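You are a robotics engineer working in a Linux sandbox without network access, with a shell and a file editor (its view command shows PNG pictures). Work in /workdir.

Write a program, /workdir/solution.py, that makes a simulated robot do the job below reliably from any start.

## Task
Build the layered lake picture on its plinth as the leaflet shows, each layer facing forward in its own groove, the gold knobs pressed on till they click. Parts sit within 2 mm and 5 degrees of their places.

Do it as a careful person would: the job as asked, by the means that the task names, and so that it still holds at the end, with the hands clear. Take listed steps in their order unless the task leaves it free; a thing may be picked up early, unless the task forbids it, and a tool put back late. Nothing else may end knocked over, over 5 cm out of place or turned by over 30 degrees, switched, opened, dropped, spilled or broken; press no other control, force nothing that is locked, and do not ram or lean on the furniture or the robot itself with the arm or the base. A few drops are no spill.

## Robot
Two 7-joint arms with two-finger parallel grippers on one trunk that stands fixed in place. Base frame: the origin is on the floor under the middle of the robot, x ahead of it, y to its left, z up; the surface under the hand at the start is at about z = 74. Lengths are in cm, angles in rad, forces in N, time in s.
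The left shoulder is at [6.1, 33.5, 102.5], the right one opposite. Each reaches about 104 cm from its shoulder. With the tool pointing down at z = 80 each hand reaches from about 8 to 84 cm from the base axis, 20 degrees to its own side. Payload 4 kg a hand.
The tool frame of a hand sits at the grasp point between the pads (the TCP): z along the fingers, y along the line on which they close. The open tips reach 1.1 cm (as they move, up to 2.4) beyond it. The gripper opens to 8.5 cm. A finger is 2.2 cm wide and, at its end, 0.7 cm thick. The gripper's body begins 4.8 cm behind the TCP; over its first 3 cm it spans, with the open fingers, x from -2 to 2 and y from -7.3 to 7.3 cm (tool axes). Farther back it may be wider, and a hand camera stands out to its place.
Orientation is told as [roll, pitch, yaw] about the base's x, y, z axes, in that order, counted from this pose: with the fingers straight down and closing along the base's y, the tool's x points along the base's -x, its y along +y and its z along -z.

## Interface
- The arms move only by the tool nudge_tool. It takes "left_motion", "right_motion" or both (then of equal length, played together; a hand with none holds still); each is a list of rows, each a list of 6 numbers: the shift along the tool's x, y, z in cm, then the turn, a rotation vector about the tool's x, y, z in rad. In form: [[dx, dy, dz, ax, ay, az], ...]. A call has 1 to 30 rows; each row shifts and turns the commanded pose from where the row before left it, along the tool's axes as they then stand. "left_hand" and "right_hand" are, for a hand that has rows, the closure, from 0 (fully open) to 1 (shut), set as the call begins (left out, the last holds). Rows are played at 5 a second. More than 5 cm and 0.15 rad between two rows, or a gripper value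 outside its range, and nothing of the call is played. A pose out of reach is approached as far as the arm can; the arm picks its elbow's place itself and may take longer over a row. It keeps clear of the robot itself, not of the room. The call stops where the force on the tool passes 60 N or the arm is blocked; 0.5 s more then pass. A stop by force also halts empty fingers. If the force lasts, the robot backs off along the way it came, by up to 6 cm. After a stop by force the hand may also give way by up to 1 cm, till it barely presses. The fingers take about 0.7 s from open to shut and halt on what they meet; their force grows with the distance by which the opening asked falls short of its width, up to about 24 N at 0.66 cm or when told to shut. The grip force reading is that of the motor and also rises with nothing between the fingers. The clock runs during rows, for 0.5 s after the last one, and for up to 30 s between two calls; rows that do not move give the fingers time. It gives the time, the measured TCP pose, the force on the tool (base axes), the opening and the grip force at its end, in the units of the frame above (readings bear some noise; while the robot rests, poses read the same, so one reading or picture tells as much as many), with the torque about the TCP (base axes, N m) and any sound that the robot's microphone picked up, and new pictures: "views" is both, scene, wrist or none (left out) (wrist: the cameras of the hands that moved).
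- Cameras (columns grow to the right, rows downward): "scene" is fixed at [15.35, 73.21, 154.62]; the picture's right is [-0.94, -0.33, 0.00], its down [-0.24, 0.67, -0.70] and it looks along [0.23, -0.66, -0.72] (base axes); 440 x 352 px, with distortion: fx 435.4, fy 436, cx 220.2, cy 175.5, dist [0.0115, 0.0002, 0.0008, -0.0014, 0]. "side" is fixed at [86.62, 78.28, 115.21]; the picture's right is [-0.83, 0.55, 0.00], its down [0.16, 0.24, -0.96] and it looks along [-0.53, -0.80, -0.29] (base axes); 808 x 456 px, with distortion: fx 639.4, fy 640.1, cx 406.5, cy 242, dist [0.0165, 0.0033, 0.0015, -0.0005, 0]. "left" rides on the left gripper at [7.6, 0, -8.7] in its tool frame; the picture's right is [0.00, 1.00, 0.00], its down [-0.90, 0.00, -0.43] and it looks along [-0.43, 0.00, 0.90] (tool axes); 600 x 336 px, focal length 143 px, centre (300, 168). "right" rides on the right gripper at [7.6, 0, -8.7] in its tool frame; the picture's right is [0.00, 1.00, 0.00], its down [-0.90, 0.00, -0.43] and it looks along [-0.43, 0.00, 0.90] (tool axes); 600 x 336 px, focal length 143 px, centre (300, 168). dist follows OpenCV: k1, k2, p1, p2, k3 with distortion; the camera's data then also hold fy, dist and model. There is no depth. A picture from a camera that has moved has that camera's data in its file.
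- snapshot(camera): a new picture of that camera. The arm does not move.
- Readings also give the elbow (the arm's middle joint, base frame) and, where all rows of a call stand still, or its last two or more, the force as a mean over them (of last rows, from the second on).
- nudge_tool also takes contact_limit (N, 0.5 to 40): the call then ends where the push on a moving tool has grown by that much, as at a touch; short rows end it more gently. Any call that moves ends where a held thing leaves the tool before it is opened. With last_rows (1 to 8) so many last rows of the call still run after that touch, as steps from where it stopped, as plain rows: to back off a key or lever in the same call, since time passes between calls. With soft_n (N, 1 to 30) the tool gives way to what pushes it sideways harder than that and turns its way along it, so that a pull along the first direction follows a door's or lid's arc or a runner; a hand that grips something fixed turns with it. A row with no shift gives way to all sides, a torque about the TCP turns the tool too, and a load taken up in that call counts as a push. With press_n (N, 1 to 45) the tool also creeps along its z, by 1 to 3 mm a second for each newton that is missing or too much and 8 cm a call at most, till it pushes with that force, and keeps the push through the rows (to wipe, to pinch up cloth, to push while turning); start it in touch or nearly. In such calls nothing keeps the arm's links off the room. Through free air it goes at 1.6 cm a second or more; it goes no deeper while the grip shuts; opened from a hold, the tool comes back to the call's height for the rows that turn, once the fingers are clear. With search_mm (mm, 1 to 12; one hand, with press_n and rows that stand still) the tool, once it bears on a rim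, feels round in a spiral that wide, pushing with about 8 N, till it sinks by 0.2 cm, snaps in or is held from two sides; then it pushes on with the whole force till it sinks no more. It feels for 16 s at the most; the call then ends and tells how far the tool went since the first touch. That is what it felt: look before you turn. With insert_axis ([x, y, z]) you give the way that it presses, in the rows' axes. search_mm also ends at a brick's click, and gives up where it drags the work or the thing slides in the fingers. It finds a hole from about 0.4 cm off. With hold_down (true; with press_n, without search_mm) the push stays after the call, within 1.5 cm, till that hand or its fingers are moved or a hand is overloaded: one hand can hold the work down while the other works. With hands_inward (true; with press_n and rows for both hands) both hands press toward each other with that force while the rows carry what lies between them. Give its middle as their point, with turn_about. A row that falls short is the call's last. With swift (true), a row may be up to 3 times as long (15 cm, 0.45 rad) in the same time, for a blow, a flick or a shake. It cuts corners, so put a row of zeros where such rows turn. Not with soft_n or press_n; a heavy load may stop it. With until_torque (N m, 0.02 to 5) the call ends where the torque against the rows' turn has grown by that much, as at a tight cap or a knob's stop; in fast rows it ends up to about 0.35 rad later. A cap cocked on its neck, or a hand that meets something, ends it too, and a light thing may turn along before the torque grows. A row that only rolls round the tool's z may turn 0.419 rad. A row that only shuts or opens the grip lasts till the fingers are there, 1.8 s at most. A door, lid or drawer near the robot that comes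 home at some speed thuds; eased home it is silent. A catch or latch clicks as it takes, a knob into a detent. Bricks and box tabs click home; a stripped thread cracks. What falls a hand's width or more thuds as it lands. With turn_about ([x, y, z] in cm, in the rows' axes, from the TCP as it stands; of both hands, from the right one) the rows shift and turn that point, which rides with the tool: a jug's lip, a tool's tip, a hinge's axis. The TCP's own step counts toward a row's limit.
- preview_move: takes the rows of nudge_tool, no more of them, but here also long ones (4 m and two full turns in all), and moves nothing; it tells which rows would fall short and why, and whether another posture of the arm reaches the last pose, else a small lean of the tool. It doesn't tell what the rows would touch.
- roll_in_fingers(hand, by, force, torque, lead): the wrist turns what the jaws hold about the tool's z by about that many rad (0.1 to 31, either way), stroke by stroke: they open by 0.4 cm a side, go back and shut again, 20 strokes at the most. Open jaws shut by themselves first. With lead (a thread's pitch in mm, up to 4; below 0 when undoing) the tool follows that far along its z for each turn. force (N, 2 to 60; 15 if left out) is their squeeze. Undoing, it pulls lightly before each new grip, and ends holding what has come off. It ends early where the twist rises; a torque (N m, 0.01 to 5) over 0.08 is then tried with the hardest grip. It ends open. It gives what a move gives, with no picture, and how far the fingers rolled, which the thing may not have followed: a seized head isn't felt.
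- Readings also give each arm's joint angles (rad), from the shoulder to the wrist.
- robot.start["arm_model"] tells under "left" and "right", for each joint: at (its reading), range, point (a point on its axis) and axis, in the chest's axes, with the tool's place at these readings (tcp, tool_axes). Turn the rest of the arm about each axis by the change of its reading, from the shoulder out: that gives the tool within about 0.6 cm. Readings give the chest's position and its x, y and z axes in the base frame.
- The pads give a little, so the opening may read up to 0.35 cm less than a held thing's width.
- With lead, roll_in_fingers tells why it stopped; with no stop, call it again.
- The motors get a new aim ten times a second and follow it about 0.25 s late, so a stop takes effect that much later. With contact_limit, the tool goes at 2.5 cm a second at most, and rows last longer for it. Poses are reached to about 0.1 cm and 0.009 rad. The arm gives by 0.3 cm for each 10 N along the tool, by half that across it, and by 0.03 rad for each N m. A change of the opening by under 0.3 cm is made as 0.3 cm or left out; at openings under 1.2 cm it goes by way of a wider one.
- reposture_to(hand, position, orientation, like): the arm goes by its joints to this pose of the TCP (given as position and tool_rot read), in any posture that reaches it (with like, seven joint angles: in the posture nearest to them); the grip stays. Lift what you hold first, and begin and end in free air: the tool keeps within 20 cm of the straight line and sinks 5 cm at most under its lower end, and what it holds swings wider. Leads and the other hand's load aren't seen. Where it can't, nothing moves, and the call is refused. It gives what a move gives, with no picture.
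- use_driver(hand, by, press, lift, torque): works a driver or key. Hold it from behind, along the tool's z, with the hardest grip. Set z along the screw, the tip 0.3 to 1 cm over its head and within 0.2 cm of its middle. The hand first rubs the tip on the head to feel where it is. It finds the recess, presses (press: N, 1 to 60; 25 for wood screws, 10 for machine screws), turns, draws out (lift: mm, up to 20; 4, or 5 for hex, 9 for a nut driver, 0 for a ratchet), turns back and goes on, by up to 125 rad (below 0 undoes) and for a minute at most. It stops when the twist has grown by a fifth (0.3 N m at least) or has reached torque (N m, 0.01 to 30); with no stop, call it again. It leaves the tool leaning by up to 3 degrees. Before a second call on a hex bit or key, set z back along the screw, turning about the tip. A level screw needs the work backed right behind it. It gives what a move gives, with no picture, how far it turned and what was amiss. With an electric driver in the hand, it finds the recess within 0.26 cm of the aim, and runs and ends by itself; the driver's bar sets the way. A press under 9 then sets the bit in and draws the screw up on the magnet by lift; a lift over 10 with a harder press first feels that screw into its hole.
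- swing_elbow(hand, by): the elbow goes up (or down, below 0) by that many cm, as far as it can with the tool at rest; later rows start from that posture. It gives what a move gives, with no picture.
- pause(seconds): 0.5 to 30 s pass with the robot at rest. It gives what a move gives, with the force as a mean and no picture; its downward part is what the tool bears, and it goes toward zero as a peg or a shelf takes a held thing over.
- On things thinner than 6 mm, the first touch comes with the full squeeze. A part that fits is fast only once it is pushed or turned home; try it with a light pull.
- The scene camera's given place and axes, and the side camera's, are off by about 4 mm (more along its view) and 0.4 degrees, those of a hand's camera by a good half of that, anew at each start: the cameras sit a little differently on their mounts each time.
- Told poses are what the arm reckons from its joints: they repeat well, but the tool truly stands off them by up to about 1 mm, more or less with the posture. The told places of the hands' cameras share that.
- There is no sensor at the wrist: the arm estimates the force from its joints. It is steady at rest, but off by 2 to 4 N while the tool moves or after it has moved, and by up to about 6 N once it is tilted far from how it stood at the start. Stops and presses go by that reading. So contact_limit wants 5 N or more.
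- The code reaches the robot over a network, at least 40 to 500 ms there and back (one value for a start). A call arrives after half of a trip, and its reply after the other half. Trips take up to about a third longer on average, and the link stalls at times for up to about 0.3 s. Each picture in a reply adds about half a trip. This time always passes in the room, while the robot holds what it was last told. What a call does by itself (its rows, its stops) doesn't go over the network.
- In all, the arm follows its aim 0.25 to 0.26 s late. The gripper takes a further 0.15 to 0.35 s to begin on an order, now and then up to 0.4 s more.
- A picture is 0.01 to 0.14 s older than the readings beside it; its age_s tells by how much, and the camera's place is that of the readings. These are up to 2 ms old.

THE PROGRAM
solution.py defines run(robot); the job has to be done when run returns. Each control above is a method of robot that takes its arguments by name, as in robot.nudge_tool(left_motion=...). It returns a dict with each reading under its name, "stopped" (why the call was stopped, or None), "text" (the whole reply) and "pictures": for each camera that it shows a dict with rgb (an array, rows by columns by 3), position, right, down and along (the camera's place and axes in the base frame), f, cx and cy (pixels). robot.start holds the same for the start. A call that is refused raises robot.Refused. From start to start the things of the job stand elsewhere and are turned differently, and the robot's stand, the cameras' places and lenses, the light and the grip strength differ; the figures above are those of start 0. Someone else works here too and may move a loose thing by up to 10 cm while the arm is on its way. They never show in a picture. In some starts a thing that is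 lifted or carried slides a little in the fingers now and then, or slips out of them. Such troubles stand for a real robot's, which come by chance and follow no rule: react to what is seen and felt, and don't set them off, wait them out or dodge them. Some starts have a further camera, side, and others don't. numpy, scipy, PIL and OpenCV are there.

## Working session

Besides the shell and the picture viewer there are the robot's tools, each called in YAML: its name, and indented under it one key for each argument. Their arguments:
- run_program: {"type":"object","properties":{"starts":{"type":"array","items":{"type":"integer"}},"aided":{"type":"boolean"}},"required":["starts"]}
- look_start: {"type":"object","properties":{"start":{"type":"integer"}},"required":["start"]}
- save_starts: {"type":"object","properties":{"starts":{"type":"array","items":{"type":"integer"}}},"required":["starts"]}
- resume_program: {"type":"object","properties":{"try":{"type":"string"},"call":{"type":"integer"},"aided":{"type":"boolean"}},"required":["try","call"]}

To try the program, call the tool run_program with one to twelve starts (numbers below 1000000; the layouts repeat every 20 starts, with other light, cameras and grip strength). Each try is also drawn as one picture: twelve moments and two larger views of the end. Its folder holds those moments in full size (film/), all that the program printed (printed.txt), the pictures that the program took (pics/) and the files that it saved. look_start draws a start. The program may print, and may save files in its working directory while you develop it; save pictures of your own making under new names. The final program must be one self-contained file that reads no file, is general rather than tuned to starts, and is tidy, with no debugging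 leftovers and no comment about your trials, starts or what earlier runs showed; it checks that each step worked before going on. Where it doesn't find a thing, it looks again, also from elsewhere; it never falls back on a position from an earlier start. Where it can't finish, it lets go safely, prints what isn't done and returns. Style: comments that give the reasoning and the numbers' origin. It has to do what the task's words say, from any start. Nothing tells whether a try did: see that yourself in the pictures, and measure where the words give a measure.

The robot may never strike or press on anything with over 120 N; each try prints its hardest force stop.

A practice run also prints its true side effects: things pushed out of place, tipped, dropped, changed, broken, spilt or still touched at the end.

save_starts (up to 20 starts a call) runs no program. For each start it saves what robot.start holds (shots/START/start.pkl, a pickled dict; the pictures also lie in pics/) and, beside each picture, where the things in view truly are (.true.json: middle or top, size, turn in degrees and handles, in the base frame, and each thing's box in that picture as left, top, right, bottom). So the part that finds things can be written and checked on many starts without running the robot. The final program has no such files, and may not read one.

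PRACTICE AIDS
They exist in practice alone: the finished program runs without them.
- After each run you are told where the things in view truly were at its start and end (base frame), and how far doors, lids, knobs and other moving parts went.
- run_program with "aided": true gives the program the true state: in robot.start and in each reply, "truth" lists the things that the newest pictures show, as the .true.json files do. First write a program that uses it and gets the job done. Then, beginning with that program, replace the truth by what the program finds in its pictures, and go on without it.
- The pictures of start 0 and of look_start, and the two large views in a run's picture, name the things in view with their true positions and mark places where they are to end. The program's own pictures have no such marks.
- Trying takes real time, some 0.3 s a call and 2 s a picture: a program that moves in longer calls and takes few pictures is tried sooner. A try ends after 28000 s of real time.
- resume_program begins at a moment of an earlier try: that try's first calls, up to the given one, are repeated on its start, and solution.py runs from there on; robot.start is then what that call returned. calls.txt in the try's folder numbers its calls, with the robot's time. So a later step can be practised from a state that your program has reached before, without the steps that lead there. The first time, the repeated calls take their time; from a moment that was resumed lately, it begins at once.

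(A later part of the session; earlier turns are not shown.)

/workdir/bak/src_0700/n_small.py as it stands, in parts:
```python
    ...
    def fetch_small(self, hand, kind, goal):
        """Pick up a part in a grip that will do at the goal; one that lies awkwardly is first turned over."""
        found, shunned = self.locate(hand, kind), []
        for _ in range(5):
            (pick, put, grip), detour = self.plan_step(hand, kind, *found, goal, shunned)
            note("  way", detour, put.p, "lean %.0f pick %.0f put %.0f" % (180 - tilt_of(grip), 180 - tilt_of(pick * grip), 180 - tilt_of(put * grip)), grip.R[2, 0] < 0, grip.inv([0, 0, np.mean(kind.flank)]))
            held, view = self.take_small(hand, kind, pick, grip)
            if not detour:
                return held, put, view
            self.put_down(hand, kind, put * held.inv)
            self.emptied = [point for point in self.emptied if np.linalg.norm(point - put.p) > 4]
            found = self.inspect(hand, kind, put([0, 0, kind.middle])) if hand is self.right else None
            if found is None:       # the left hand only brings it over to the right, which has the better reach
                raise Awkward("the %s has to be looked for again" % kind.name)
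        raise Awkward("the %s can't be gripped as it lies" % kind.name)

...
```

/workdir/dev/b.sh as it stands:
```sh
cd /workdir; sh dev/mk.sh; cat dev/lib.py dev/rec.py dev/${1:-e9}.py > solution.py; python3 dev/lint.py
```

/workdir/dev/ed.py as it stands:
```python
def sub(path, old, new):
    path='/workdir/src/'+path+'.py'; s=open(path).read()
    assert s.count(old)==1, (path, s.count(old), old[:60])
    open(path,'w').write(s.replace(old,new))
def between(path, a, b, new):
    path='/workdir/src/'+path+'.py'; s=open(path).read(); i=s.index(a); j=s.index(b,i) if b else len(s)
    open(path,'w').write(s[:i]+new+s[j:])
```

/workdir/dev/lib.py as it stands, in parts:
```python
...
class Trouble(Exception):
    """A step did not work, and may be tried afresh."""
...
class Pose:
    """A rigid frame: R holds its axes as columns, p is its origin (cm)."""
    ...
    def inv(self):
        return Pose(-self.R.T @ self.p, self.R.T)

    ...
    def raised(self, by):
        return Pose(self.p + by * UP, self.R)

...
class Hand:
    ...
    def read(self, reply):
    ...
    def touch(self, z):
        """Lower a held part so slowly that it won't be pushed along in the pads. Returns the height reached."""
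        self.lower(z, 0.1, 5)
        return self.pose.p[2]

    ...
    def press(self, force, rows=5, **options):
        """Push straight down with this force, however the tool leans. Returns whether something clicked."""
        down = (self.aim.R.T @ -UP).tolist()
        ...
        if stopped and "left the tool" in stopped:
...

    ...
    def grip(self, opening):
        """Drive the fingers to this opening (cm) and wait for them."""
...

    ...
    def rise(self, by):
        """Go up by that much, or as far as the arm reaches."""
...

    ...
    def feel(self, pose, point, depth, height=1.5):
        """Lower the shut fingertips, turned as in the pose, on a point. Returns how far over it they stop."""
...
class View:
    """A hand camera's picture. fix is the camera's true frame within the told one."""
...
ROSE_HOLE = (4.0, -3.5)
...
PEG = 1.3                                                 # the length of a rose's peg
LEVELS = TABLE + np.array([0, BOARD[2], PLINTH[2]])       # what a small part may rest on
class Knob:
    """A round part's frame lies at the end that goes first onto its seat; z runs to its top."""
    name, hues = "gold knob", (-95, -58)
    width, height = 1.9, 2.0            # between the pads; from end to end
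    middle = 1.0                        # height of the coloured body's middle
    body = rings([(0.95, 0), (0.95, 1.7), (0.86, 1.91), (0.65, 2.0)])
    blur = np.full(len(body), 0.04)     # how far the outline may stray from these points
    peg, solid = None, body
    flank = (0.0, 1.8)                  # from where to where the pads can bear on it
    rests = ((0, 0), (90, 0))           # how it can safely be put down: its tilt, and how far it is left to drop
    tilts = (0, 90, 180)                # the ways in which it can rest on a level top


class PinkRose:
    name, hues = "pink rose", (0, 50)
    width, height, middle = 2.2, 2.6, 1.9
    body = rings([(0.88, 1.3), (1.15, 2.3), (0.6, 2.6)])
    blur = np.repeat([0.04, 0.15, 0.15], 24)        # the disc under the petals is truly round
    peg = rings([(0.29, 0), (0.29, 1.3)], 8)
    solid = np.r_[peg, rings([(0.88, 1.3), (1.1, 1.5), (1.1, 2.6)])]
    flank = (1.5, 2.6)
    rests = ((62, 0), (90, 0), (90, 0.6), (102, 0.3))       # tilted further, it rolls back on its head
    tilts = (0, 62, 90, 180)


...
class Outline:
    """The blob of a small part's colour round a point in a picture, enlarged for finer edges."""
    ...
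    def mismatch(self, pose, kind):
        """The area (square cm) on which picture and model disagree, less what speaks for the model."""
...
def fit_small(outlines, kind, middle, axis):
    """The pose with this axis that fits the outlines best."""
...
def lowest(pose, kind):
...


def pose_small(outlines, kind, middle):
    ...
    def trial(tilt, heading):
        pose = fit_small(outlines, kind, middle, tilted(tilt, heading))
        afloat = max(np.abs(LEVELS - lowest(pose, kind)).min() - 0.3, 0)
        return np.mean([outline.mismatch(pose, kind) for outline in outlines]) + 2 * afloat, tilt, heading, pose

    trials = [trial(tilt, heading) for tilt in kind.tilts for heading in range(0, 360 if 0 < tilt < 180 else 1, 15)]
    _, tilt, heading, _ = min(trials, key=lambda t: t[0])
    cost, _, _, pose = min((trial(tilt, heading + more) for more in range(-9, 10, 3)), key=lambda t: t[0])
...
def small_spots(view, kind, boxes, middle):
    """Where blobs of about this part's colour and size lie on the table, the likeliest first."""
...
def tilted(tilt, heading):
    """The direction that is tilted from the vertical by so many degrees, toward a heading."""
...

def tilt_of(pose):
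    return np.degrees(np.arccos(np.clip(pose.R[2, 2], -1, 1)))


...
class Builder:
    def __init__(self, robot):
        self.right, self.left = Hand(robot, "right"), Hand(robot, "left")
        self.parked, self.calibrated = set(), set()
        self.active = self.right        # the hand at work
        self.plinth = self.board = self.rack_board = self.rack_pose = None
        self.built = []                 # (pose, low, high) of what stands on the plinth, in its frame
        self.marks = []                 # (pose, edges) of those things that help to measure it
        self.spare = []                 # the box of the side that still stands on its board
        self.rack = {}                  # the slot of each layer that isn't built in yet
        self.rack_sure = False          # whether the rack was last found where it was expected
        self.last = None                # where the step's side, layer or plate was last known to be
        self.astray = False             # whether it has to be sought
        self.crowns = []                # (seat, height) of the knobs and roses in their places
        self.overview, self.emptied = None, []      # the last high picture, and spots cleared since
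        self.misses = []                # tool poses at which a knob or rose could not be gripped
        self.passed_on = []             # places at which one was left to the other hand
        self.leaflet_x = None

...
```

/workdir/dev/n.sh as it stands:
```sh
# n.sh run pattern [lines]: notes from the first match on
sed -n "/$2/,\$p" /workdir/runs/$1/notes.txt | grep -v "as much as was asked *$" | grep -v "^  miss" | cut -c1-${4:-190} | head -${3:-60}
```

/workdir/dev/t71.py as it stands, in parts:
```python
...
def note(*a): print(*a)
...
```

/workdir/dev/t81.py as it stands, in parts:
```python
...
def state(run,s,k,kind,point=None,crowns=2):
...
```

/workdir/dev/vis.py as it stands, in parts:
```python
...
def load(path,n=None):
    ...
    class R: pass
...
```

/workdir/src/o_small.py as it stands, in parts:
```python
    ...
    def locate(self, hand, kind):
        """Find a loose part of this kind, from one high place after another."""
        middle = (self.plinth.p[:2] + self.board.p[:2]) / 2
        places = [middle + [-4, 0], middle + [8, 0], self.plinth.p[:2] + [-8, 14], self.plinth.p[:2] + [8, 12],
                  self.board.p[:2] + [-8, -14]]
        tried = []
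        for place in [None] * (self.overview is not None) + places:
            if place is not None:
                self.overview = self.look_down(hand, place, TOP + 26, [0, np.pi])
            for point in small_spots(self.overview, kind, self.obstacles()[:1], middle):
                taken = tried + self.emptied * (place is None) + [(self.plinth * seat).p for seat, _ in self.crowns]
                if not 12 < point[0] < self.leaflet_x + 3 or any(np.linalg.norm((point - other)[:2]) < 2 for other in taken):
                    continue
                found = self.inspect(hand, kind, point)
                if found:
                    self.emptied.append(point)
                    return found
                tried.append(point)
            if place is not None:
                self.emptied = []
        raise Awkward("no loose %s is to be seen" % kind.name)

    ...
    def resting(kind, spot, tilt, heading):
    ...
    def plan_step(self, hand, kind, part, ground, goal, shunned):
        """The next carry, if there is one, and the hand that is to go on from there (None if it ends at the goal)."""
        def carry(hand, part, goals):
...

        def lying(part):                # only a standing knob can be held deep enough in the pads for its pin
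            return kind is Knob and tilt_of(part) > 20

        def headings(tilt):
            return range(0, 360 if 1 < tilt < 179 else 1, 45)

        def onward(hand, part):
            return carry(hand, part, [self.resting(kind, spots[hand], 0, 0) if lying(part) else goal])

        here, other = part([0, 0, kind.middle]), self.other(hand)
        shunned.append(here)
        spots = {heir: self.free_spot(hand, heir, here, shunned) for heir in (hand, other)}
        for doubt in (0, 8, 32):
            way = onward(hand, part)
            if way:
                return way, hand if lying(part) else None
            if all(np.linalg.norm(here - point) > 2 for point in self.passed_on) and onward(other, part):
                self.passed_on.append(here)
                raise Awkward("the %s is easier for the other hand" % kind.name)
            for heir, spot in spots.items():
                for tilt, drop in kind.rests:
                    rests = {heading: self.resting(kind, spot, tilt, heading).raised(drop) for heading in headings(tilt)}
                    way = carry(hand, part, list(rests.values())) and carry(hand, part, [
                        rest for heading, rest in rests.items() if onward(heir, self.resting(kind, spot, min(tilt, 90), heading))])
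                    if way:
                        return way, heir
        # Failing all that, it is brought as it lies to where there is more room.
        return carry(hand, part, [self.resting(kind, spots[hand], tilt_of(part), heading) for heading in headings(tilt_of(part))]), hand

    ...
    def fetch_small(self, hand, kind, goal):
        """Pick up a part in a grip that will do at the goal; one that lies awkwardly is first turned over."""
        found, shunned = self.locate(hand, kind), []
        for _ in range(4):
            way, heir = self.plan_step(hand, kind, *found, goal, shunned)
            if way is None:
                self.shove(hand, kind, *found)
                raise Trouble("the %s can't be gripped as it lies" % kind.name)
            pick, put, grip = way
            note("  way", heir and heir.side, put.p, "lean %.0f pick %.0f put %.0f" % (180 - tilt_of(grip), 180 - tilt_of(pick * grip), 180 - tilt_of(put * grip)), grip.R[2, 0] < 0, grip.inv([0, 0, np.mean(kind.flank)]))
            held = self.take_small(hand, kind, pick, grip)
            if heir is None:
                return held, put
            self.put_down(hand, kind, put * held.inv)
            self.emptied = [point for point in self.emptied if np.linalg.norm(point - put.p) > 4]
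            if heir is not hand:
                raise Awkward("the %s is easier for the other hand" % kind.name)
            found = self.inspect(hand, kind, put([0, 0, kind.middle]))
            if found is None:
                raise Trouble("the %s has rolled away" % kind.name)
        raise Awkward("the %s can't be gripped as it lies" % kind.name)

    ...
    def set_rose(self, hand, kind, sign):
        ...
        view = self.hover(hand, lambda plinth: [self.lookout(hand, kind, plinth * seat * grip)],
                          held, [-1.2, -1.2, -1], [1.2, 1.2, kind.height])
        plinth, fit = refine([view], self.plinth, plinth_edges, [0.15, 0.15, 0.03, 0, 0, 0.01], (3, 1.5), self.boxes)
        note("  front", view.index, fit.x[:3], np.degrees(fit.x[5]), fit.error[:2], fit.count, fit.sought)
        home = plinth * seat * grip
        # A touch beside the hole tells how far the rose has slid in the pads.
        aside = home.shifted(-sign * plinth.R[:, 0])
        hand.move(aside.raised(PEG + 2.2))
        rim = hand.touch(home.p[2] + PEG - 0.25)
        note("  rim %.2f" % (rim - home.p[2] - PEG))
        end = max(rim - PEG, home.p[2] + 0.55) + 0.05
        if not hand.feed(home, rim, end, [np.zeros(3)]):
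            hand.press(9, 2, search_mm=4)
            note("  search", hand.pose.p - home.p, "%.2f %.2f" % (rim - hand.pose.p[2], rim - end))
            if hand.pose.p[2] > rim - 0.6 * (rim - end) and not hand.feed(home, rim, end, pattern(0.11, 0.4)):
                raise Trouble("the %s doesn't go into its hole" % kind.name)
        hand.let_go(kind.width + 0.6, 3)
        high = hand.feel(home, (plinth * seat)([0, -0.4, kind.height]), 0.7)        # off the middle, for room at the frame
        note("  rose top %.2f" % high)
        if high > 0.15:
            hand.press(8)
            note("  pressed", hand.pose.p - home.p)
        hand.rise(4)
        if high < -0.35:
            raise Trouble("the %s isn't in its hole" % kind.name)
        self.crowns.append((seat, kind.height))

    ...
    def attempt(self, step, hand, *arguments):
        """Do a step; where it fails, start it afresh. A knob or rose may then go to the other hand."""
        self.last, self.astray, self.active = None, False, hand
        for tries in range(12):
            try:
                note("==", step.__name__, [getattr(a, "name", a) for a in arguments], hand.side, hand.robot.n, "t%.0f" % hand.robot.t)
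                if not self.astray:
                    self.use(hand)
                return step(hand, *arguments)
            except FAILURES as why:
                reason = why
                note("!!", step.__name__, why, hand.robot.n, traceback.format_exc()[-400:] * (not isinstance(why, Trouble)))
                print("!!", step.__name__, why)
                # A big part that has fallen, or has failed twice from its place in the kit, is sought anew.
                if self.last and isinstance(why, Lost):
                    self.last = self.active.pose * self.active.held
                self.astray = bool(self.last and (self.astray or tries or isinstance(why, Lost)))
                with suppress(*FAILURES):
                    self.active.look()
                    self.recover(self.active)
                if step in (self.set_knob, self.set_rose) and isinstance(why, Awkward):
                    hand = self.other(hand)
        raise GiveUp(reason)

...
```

```bash
cd /workdir; cat > dev/t94.py <<'EOF'
exec(open('/workdir/dev/vis.py').read())
K={k.name:k for k in (Knob,PinkRose,GreenRose)}
for o in pickle.load(open('dev/small2.pkl','rb')):
    kind=K[o['kind']]
    if kind is Knob: continue
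    vs=[View(e['pic'],Pose(e['fp'],e['fR']),e['w']) for e in o['es']]
    ol=[x for x in (Outline(v,o['p'],kind,o['table']) for v in vs) if 1.5<x.area<7]
    if len(ol)<2: continue
    def trial(tilt,heading):
        pose=fit_small(ol,kind,o['p'],tilted(tilt,heading))
        return np.mean([x.mismatch(pose,kind) for x in ol])+2*max(np.abs(LEVELS-lowest(pose,kind)).min()-0.3,0)
    c={t:min(trial(t,h) for h in range(0,360 if 0<t<180 else 1,15)) for t in (0,30,45,62,76,90,120,150,180)}
    print(o['d'],o['k'],o['kind'][0],len(ol),'true',o['t']['tilt'],' '.join('%d:%.2f'%x for x in c.items()),'best',min(c,key=c.get))
EOF
python3 dev/t94.py > /tmp/t94.txt; awk '{d=$6-$NF; if(d>4||d<-4||$6==29||$6==90)print}' /tmp/t94.txt; wc -l /tmp/t94.txt
```

```text
032_start201 77 g 3 true 29 0:2.01 30:1.58 45:1.52 62:2.09 76:2.34 90:2.45 120:3.05 150:3.02 180:3.28 best 45
032_start201 80 g 6 true 29 0:2.07 30:1.73 45:1.67 62:2.29 76:2.66 90:2.83 120:3.21 150:3.27 180:3.48 best 45
032_start409 75 g 2 true 0 0:0.96 30:0.90 45:1.04 62:2.05 76:2.63 90:3.43 120:3.57 150:3.61 180:3.19 best 30
032_start418 85 p 3 true 90 0:2.67 30:2.63 45:2.62 62:1.91 76:0.83 90:0.43 120:2.36 150:3.98 180:4.44 best 90
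66 /tmp/t94.txt
```

```bash
cd /workdir; sh dev/n.sh 032_start302 "== set_knob" 200 170 | grep -v "true in hand\|plinth\|front\|rose top\|before grip" | head -42; echo; sh dev/n.sh 032_start306 "== set_knob" 14 170; for f in runs/032*/notes.txt; do echo -n "$(grep -c '^  miss' $f) "; done
```

```text
== set_knob [-1] right 233 t367
  small gold knob 58 [36.05 -9.46 75.14] [-0.05  1.    0.  ] cost 0.91 lead 0.13
  small gold knob 61 [36.09 -9.48 74.95] [0.05 1.   0.  ] cost 0.57 lead 0.32
  way right [ 43.19 -28.01  75.8 ] lean 112 pick 22 put 22 True [0.4  0.   1.77]
  gripped 1.88 40 N [-0.02  0.03  0.03]
   #257 t416 repos r {'hand': 'right'} [ 43.82 -27.67  98.67] F [0.2 0.6 0.2] w 1.88  [-0.06  0.08  0.05  2.08 -0.45  0.79 -1.96]
  small gold knob 66 [ 43.8  -27.26  75.7 ] [0.74 0.67 0.  ] cost 0.85 lead 0.03
  small gold knob 69 [ 43.79 -27.27  75.68] [0.74 0.67 0.  ] cost 0.91 lead 0.17
  way right [ 38.8  -30.6   74.85] lean 45 pick 45 put 45 True [0.   0.   2.37]
   before swing [ 0.85  1.28  1.09  1.3  -0.47  1.67 -2.2 ]
   #276 t450 swing r {'hand': 'right', 'by': 30} [ 45.08 -26.26  80.86] F [ 0.3  1.5 -0.5] w 3.08 right hand out of reach, approached as far as the arm can: row 1 [ 0.42 
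  gripped 1.88 40 N [-0.04  0.01 -0.02]
  small gold knob 74 [ 40.62 -31.18  75.8 ] [ 0.99 -0.1   0.  ] cost 1.10 lead 0.23
  small gold knob 77 [ 40.59 -31.16  75.72] [ 1.   -0.05  0.  ] cost 0.95 lead 0.28
  way right [ 36.9 -25.2  75.8] lean 75 pick 15 put 15 False [-0.    0.    1.92]
  gripped 1.83 40 N [-0.05  0.   -0.07]
  small gold knob 82 [ 37.87 -25.28  75.61] [1. 0. 0.] cost 0.56 lead 0.40
  way right [ 44.8  -21.3   74.85] lean 45 pick 45 put 45 True [0.   0.   2.37]
  gripped 1.83 40 N [0.01 0.01 0.06]
   #324 t554 repos r {'hand': 'right'} [ 44.94 -19.71  98.64] F [1.4 1.5 0.1] w 1.83  [ 0.71  0.64 -0.03  1.45  0.57  1.63  0.69]
  small gold knob 87 [ 44.82 -21.29  75.85] [0. 0. 1.] cost 1.07 lead 0.41
!! set_knob the gold knob can't be gripped as it lies 334 
== set_knob [-1] left 336 t572
  small gold knob 92 [ 44.9  -21.5   75.83] [0. 0. 1.] cost 0.72 lead 0.60
  way None [33.62 -1.81 86.9 ] lean 0 pick 0 put 0 False [0.   0.   1.62]
  gripped 1.83 40 N [ 0.01 -0.02  0.  ]
   #354 t601 repos l {'hand': 'left'} [26.33 -3.8  98.76] F [-0.5 -0.4  1.2] w 1.88  [ 1.07  0.32  0.01  1.67 -0.01  1.15 -1.34]
  plate 95 [ 0.   -0.    0.04] 0.05471421130239655 [0.01 0.01] 101 105
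  rim -0.22
  fed [0. 0. 0.] [-0.01 -0.    0.13] 0.75 0.68
  top 0.13
   #367 t622 nudge l {'press_n': 16, 'insert_axis': [-0.0009999998333333417, 0.0009999993333334668, 0.9999990000003335]} [33.76 -2.14 91.31] F [-1.1  1.5 14.5] w 0.0 hear
  pressed True [ 0.01 -0.13  1.86]
== set_knob [1] right 368 t623
  small gold knob 98 [ 27.41 -25.31  75.09] [-0.98  0.21  0.  ] cost 0.60 lead 0.32
  way right [ 44.61 -29.51  75.8 ] lean 97 pick 8 put 8 True [0.   0.   1.77]
  gripped 1.88 40 N [ 0.    0.01 -0.05]
  small gold knob 103 [ 44.05 -28.58  75.71] [-0.67  0.74  0.  ] cost 0.71 lead 0.20
  small gold knob 106 [ 44.06 -28.55  75.66] [-0.71  0.71  0.  ] cost 0.69 lead 0.32
  way right [ 36.1  -24.6   74.85] lean 45 pick 45 put 45 False [-0.    0.    2.37]
  gripped 1.88 41 N [-0.07  0.03  0.01]
  small gold knob 111 [ 36.15 -24.51  75.7 ] [0. 0. 1.] cost 0.96 lead 0.63

== set_knob [-1] right 220 t417
  small gold knob 58 [56.92 -9.83 74.94] [0.1  0.99 0.  ] cost 0.29 lead 0.48
  way right [ 45.51 -23.21  75.8 ] lean 75 pick 15 put 15 True [-0.    0.    2.07]
  before grip [-0.06  0.06  0.02]
  gripped 1.87 30 N [ 0.03 -0.08 -0.05]
  ~true in hand 60 gold knob [-0.29  0.01  1.99] tilt 90
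  small gold knob 63 [ 44.71 -22.71  75.6 ] [-0.71  0.71  0.  ] cost 0.54 lead 0.27
  small gold knob 66 [ 44.71 -22.75  75.58] [-0.71  0.71  0.  ] cost 0.51 lead 0.35
  way right [ 46.   -28.8   74.85] lean 45 pick 45 put 45 False [-0.    0.    2.37]
  before grip [-0.01  0.02 -0.04]
  gripped 1.84 31 N [-0.03  0.02  0.03]
  ~true in hand 68 gold knob [0.26 0.01 2.18] tilt 90
  small gold knob 71 [ 45.88 -27.38  75.64] [-0.21  0.98  0.  ] cost 0.78 lead 0.21
  small gold knob 74 [ 45.87 -27.4   75.63] [-0.05  1.    0.  ] cost 0.70 lead 0.37
6 12 4 5 2 10 1 4 8 2 6 35 
```

```bash
cd /workdir; for f in runs/032*/notes.txt; do echo -n "$(basename $(dirname $f) | cut -c10-): "; awk '/^== /{if(s!="")printf "%s:%d ",s,n; s=substr($2,5,2); n=0} /^  miss/{n++} /blocked/{n+=100} END{printf "%s:%d\n",s,n}' $f | sed 's/la:0 //g; s/ey:0 //'; done; sh dev/n.sh 032_start306 "gold knob 74" 22 170; awk '/^== /{print} /^  (miss|fed|rim|plate|search)/{print}' runs/032_start418/notes.txt | tail -62 | cut -c1-90 | awk 'NR<14||NR>34'
```

```text
201: si:0 si:4 pl:2 kn:0 kn:0 ro:0 ro:0 ro:0
205: si:0 si:4 pl:1 kn:2 kn:3 ro:1 ro:1
216: si:0 si:1 pl:0 kn:2 kn:0 ro:0 ro:1
302: si:0 si:4 pl:0 kn:0 kn:0 kn:0 ro:0 ro:1
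306: si:0 si:0 pl:0 kn:0 kn:0 kn:0 ro:1 ro:1
313: si:0 si:3 pl:0 kn:0 kn:5 ro:1 ro:1
403: si:0 si:0 pl:0 kn:1 kn:0 ro:0 ro:0
409: si:0 si:0 pl:0 kn:2 kn:0 ro:1 ro:1
410: si:0 si:6 pl:0 kn:0 kn:0 ro:1 ro:1
412: si:0 si:0 pl:0 kn:0 kn:1 kn:0 ro:1 ro:0
417: si:1 si:2 pl:1 kn:0 kn:0 ro:1 ro:1
418: si:0 si:31 pl:0 kn:0 kn:2 ro:1 ro:1
  small gold knob 74 [ 45.87 -27.4   75.63] [-0.05  1.    0.  ] cost 0.70 lead 0.37
  way right [ 51.1  -30.6   74.85] lean 45 pick 45 put 45 False [-0.    0.    2.37]
  before grip [-0.   -0.01  0.03]
  gripped 1.84 31 N [-0.01 -0.02 -0.06]
  ~true in hand 76 gold knob [ 0.07 -0.05  2.17] tilt 88
  small gold knob 79 [ 51.11 -30.64  75.8 ] [0. 0. 1.] cost 1.03 lead 0.50
  way None [48.64  2.75 86.9 ] lean 0 pick 0 put 0 False [0.   0.   1.62]
  before grip [ 0.04  0.03 -0.  ]
  gripped 1.87 31 N [-0.01 -0.   -0.1 ]
  ~true in hand 81 gold knob [0.06 0.01 1.63] tilt 0
  ~true in hand 82 gold knob [0.01 0.11 1.64] tilt 0
  plinth 82 [ 0.07  0.08 -0.03] -0.18 [0.01 0.01] 205 214
  plate 82 [ 0.    0.   -0.02] -0.008041436863577486 [0.01 0.01] 164 173
  rim 0.04
  fed [0. 0. 0.] [-0.02 -0.01  0.21] 0.93 0.90
  top 0.22
   #312 t621 nudge r {'press_n': 22, 'insert_axis': [0.003999989333341866, -0.002999971500070024, 0.9999875000500412]} [48.85  3.02 91.33] F [-4.  -3.1 21.7] w 0.0 heard:
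  pressed True [0.13 0.04 1.88]
== set_knob [1] right 313 t622
  small gold knob 85 [44.29 -9.91 74.95] [ 0.05 -1.    0.  ] cost 0.81 lead 0.04
  small gold knob 88 [44.31 -9.88 74.82] [0. 1. 0.] cost 0.52 lead 0.32
  way right [ 44.8 -23.5  75.8] lean 90 pick 0 put 0 False [0.   0.   1.62]
  miss [0. 0. 0.] [0.09 0.05 1.18] 0.31
  miss [-0.13  0.    0.  ] [ 0.02 -0.14  1.2 ] 0.29
  miss [0.13 0.   0.  ] [-0.02  0.11  1.51] -0.02
  miss [-0.07  0.11  0.  ] [-0.05 -0.06  1.49] 0.00
  miss [-0.07 -0.11  0.  ] [ 0.09 -0.02  1.19] 0.30
  miss [0.07 0.11 0.  ] [-0.09  0.02  1.5 ] -0.01
  miss [ 0.07 -0.11  0.  ] [0.06 0.11 1.19] 0.30
  miss [-0.2   0.11  0.  ] [-0.05 -0.18  1.42] 0.07
  miss [-0.2  -0.11  0.  ] [ 0.09 -0.13  1.2 ] 0.29
  miss [0.2  0.11 0.  ] [-0.1   0.14  1.16] 0.33
  miss [ 0.2  -0.11  0.  ] [0.08 0.22 1.49] 0.00
  miss [-0.26  0.    0.  ] [ 0.02 -0.23  1.2 ] 0.29
  miss [0.26 0.   0.  ] [-0.06  0.25  1.14] 0.35
== set_layer ['sky layer'] left 151 t237
== set_layer ['mountain layer'] left 180 t284
== set_layer ['pines layer'] left 198 t310
== set_layer ['lake layer'] left 216 t336
== set_layer ['boat layer'] left 234 t364
== set_layer ['reeds layer'] left 252 t391
== set_layer ['window mount'] left 270 t417
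== set_plate [] right 288 t444
  fed [0. 0. 0.] [-0.01  0.01 -0.07] 1.97 2.10
  plate depth [ 0.16  0.02 -0.07]
== set_knob [-1] right 310 t482
  plate 65 [ 0.   -0.    0.01] -0.05305908892131905 [0.01 0.01] 86 92
  rim -0.11
  fed [0. 0. 0.] [-0.    0.04  0.17] 0.82 0.79
== set_knob [1] right 339 t525
  plate 71 [-0.   -0.    0.01] -0.007994886885958325 [0.01 0.01] 140 153
  rim -0.03
  miss [0. 0. 0.] [0.07 0.02 1.08] -0.01
  miss [-0.11  0.    0.  ] [ 0.03 -0.05  1.06] 0.01
  fed [0.11 0.   0.  ] [0.08 0.03 0.23] 0.84 0.87
== set_rose ['green rose', 1] right 370 t584
  rim 0.04
  miss [0. 0. 0.] [ 0.05 -0.04  1.19] 0.15
  search [ 0.08 -0.14  0.45] 0.89 0.74
== set_rose ['pink rose', -1] right 399 t636
  rim 0.44
  miss [0. 0. 0.] [-0.    0.02  1.59] 0.15
  search [ 0.01 -0.13  0.38] 1.36 1.14
```

```bash
cd /workdir; awk '/== set_side/{n++} n==2' runs/032_start418/notes.txt | sed -n '1,75p' | grep -v "^  miss" | cut -c1-175 | head -24; echo ...; awk '/== set_side/{n++} n==2' runs/032_start418/notes.txt | sed '/== set_layer/,$d' | grep -v "as much as\|^  miss" | tail -12 | cut -c1-170;  awk '/== set_side/{n++} n==2' runs/032_start410/notes.txt | sed '/== set_layer/,$d' | tail -22 | cut -c1-170
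```

```text
== set_side [] right 37 t63
  board [ 48.7 -28.5  74.8] 0.0 0.8450574278831482
  side [ 56.5 -28.2  76.4] 0.74 [0.19 0.33]
side seen 13 [-0.12 -0.01 -0.03] [-0.08  0.03  0.27] 79 80
  gripped 1.41 39 N [-0.06  0.04 -0.04]
  ~true in hand 14 grooved frame side [ 0.02 -0.05  4.08] tilt 0
  ~true in hand 15 grooved frame side [-0.05  0.03  4.61] tilt 0
  plinth 15 [-0.12 -0.04 -0.06] -0.00 [0.02 0.03] 83 91
   #53 t94 nudge r {'contact_limit': 5} [42.37 -1.26 87.42] F [-1.  -0.8  1.4] w 1.41 stopped in row 4 (right hand): the force on the tool changed by as much as was asked 
  rim 0.46
  ~true in hand 16 grooved frame side [0.02 0.05 4.58] tilt 0
  slid 16 0.42 9.0 12 12
   #56 t98 nudge r {'contact_limit': 5} [42.4  -1.56 87.56] F [-0.8 -0.5  0.6] w 1.41 stopped in row 11 (right hand): the force on the tool changed by as much as was asked 
  rim 0.09
   #59 t103 nudge r {'contact_limit': 5} [42.   -1.59 87.25] F [ 0.1 -1.4  0.5] w 1.41 stopped in row 5 (right hand): the force on the tool changed by as much as was asked 
   #62 t107 nudge r {'contact_limit': 5} [41.93 -1.78 87.27] F [ 0.7 -0.8  0.1] w 1.41 stopped in row 5 (right hand): the force on the tool changed by as much as was asked 
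   #64 t110 nudge r {'contact_limit': 5} [41.89 -1.53 87.58] F [ 0.1 -0.5  0.8] w 1.41 stopped in row 5 (right hand): the force on the tool changed by as much as was asked 
   #66 t113 nudge r {'contact_limit': 5} [41.86 -1.7  87.56] F [-0.1 -1.4  0.5] w 1.41 stopped in row 5 (right hand): the force on the tool changed by as much as was asked 
   #69 t117 nudge r {'contact_limit': 5} [42.   -1.66 87.26] F [ 0.5 -0.4  0.7] w 1.41 stopped in row 5 (right hand): the force on the tool changed by as much as was asked 
   #71 t120 nudge r {'contact_limit': 5} [41.82 -1.62 87.57] F [ 0.  -0.5  0.9] w 1.41 stopped in row 5 (right hand): the force on the tool changed by as much as was asked 
   #74 t125 nudge r {'contact_limit': 5} [41.97 -1.53 87.26] F [-0.3  0.3  1.6] w 1.41 stopped in row 5 (right hand): the force on the tool changed by as much as was asked 
   #78 t131 nudge r {'contact_limit': 5} [42.01 -1.78 87.27] F [-0.4 -0.2  1.5] w 1.41 stopped in row 5 (right hand): the force on the tool changed by as much as was asked 
   #79 t132 nudge r {'contact_limit': 5} [42.   -1.77 87.27] F [-0.4 -0.8  1.9] w 1.41 stopped in row 5 (right hand): the force on the tool changed by as much as was asked 
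   #82 t136 nudge r {'contact_limit': 5} [41.81 -1.5  87.23] F [0.4 0.1 0.7] w 1.41 stopped in row 5 (right hand): the force on the tool changed by as much as was asked 
...
  ~true in hand 16 grooved frame side [0.02 0.05 4.58] tilt 0
  slid 16 0.42 9.0 12 12
  rim 0.09
  ~true in hand 17 grooved frame side [0.04 0.02 4.56] tilt 0
  plinth 17 [-0.31  0.01 -0.08] 0.11 [0.02 0.03] 82 90
  rim 0.43
  ~true in hand 18 grooved frame side [-0.03  0.04  4.57] tilt 0
  slid 18 -0.01 -0.2 7 12
  rim 0.01
  fed [0. 0. 0.] [0.   0.04 0.08] 1.33 1.30
  plinth 19 [-0.01  0.   -0.03] 0.15 [0.01 0.01] 169 174
  side top 19 [ 0.02  0.03 -0.01] 34 44
side seen 12 [ 0.08 -0.21 -0.02] [0.01 0.01 1.32] 62 80
  gripped 1.39 43 N [0.03 0.03 0.03]
  ~true in hand 13 grooved frame side [-0.23  0.01  4.08] tilt 0
  ~true in hand 14 grooved frame side [-0.09  0.04  4.1 ] tilt 0
  plinth 14 [-0.09 -0.01 -0.03] 0.39 [0.02 0.03] 69 91
   #51 t88 nudge r {'contact_limit': 5} [41.88 -7.06 86.89] F [-1.3 -0.6  2.7] w 1.39 stopped in row 8 (right hand): the force on the tool changed by as much as was asked
  rim -0.05
  miss [0. 0. 0.] [ 0.01 -0.03  1.3 ] 0.05
   #55 t93 nudge r {'contact_limit': 5} [42.32 -6.98 86.93] F [-0.8  0.1  0.9] w 1.39 stopped in row 5 (right hand): the force on the tool changed by as much as was asked
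  miss [-0.13  0.    0.  ] [-0.    0.13  1.39] -0.04
   #57 t96 nudge r {'contact_limit': 5} [42.27 -7.26 86.7 ] F [-1.6 -0.6  1.9] w 1.39 stopped in row 5 (right hand): the force on the tool changed by as much as was asked
   #58 t97 nudge r {'contact_limit': 5} [42.28 -7.27 86.66] F [-0.9 -1.1  0.3] w 1.39 stopped in row 5 (right hand): the force on the tool changed by as much as was asked
  miss [0.13 0.   0.  ] [-0.04 -0.16  1.12] 0.23
   #60 t100 nudge r {'contact_limit': 5} [42.44 -7.04 86.93] F [ 0.  -2.   2.5] w 1.39 stopped in row 4 (right hand): the force on the tool changed by as much as was aske
  miss [-0.07  0.11  0.  ] [0.12 0.07 1.39] -0.04
   #62 t102 nudge r {'contact_limit': 5} [42.21 -6.97 86.9 ] F [-1.4 -0.9  1.6] w 1.39 stopped in row 5 (right hand): the force on the tool changed by as much as was aske
  miss [-0.07 -0.11  0.  ] [-0.11  0.14  1.36] -0.01
   #64 t105 nudge r {'contact_limit': 5} [42.41 -7.22 86.92] F [-1.2 -0.5  2.8] w 1.39 stopped in row 4 (right hand): the force on the tool changed by as much as was aske
  miss [0.07 0.11 0.  ] [ 0.09 -0.11  1.38] -0.03
  fed [ 0.07 -0.11  0.  ] [-0.08 -0.11  0.11] 1.24 1.30
  plinth 15 [-0.02  0.01  0.03] -0.48 [0.01 0.01] 125 139
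  side top 15 [ 0.02 -0.06 -0.14] 34 44
```

```bash
cd /workdir; cat > /tmp/ed5.py <<'EOF'
exec(open('/workdir/dev/ed.py').read())
sub('f_small', """    tilts = (0, 90, 180)                # the ways in which it can rest on a level top
""", """    tilts = (0, 90, 180)                # the ways in which it can rest on a level top
    propped = ()                        # those in which it can lean on a board's edge
    ready = (0,)                        # those from which it can be taken to its seat: here, deep in the pads
""")
sub('f_small', """    tilts = (0, 62, 90, 180)
""", """    tilts = ready = (0, 62, 90, 180)
    propped = (35,)
""")
sub('f_small', """        return np.mean([outline.mismatch(pose, kind) for outline in outlines]) + 2 * afloat, tilt, heading, pose

    trials = [trial(tilt, heading) for tilt in kind.tilts for heading in range(0, 360 if 0 < tilt < 180 else 1, 15)]
""", """        cost = np.mean([outline.mismatch(pose, kind) for outline in outlines]) + 2 * afloat + 0.2 * (tilt in kind.propped)
        return cost, tilt, heading, pose

    trials = [trial(tilt, heading) for tilt in kind.tilts + kind.propped for heading in headings(tilt, 15)]
""")
sub('f_small', """def tilt_of(pose):""", """def headings(tilt, step=45):
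    return range(0, 360 if 1 < tilt < 179 else 1, step)


def tilt_of(pose):""")
between('o_small', "        def lying(part):", "        here, other = part(", """        def ready(part):
            return round(tilt_of(part)) in kind.ready

        def rests(spot, tilt, drop=0.0):
            return [self.resting(kind, spot, tilt, heading).raised(drop) for heading in headings(tilt)]

        def onward(hand, part):
            return carry(hand, part, [goal] if ready(part) else rests(spots[hand], *kind.rests[0]))

""")
sub('o_small', "return way, hand if lying(part) else None", "return way, None if ready(part) else hand")
between('o_small', "                    rests = {heading:", "                    if way:", """                    puts, ends = rests(spot, tilt, drop), rests(spot, min(tilt, 90))
                    way = carry(hand, part, puts) and carry(hand, part, [put for put, end in zip(puts, ends) if onward(heir, end)])
""")
sub('o_small', "[self.resting(kind, spots[hand], tilt_of(part), heading) for heading in headings(tilt_of(part))]), hand", "rests(spots[hand], tilt_of(part))), hand")
sub('o_small', "for point in small_spots(self.overview,", "for point in self.hints + small_spots(self.overview,")
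sub('o_small', "self.last, self.astray, self.active = None, False, hand", "self.last, self.astray, self.hints, self.active = None, False, [], hand")
sub('m_builder', """        self.misses = []   """, """        self.hints = []                 # where one may lie that didn't get to its seat
        self.misses = []   """)
sub('o_small', """        rim = hand.touch(home.p[2] + PEG - 0.25)
        note("  rim %.2f" % (rim - home.p[2] - PEG))
""", """        rim = hand.touch(home.p[2] + PEG - 0.4)
        note("  rim %.2f" % (rim - home.p[2] - PEG))
        if rim < home.p[2] + PEG - 0.25:
            raise Trouble("the %s sits askew in the fingers" % kind.name)
""")
between('o_small', "        high = hand.feel(home, (plinth * seat)([0, -0.4", "        self.crowns.append((seat, kind.height))", """        top = (plinth * seat)([0, -0.4, kind.height])           # off the middle, for room at the frame
        high = hand.feel(home, top, 0.7)
        note("  rose top %.2f" % high)
        if high > 0.15:
            hand.press(8)
            high = hand.feel(home, top, 0.7)
            note("  pressed, top %.2f" % high)
        hand.rise(4)
        if abs(high) > 0.35:
            self.hints = [top]
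            raise Trouble("the %s isn't in its hole" % kind.name)
""")
sub('o_small', """        for _ in range(4):
            way, heir""", """        for _ in range(5):
            way, heir""")
EOF
python3 /tmp/ed5.py; sh dev/b.sh; sed -n '/def plan_step/,/def plan_shove/p' src/o_small.py; timeout 500 python3 dev/t90.py | tail -4
cat > dev/t95.py <<'EOF'
exec(open('/workdir/dev/t81.py').read().split("if __name__")[0])
b,hand,pose,ground,L=state('032',201,77,GreenRose,[39.9,-29,75.5]); b.left.table=b.right.table
goal=(b.plinth*Pose([ROSE_HOLE[0],ROSE_HOLE[1],-PEG])).raised(.55); print(pose([0,0,1.3]),pose.R[:,2])
t=time.time(); (pick,put,grip),heir=b.plan_step(hand,GreenRose,pose,ground,goal,[]); print(heir.side,put.p,tilt_of(put),180-tilt_of(pick*grip),180-tilt_of(put*grip),grip.inv([0,0,2.05]),time.time()-t)
EOF
python3 dev/t95.py
```

```text
never used: ['TRUTH', 'os', 'run', 'truth']
unused in cue {'view'}
    def plan_step(self, hand, kind, part, ground, goal, shunned):
        """The next carry, if there is one, and the hand that is to go on from there (None if it ends at the goal)."""
        def carry(hand, part, goals):
            return self.plan_carry(hand, kind, part, ground, goals, doubt) if goals else None

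        def ready(part):
            return round(tilt_of(part)) in kind.ready

        def rests(spot, tilt, drop=0.0):
            return [self.resting(kind, spot, tilt, heading).raised(drop) for heading in headings(tilt)]

        def onward(hand, part):
            return carry(hand, part, [goal] if ready(part) else rests(spots[hand], *kind.rests[0]))

        here, other = part([0, 0, kind.middle]), self.other(hand)
        shunned.append(here)
        spots = {heir: self.free_spot(hand, heir, here, shunned) for heir in (hand, other)}
        for doubt in (0, 8, 32):
            way = onward(hand, part)
            if way:
                return way, None if ready(part) else hand
            if all(np.linalg.norm(here - point) > 2 for point in self.passed_on) and onward(other, part):
                self.passed_on.append(here)
                raise Awkward("the %s is easier for the other hand" % kind.name)
            for heir, spot in spots.items():
                for tilt, drop in kind.rests:
                    puts, ends = rests(spot, tilt, drop), rests(spot, min(tilt, 90))
                    way = carry(hand, part, puts) and carry(hand, part, [put for put, end in zip(puts, ends) if onward(heir, end)])
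                    if way:
                        return way, heir
        # Failing all that, it is brought as it lies to where there is more room.
        return carry(hand, part, rests(spots[hand], tilt_of(part))), hand

    def plan_shove(self, hand, kind, part, ground):
   [-1.78  7.24 -1.47] [-10.33   6.34  -1.47] lean 29 [ 0.05 -0.48 -0.88]
  -> [35.24 19.12 74.7 ]
  way right [ 37.49 -19.91  76.77] tilt put 102 lean 135 pick 45 put 33 [-0.8   0.    2.06]
  16.8s
[ 40.31 -29.4   75.23] [-0.51  0.26  0.82]
right [ 46.29 -26.09  75.12] 62.0 2.5000000000001137 24.5 [-0.    0.    1.61] 5.625741481781006
```

```bash
cd /workdir; grep -n "note(" dev/lib.py | grep -v "^[0-9]*: *note(.*)$" | head; grep -n "traceback\|robot\.n\b\|\.index\b" dev/lib.py | grep -v "note(" | head; awk 'length>130' dev/lib.py | grep -v "note(" | wc -l; awk 'length>120' dev/lib.py | grep -v "note(" | wc -l
```

```text
1898:        groove = Pose([0, SLOT[1] + GROOVE_PITCH * (3 - LAYERS.index(kind)), 0])
10
47
```

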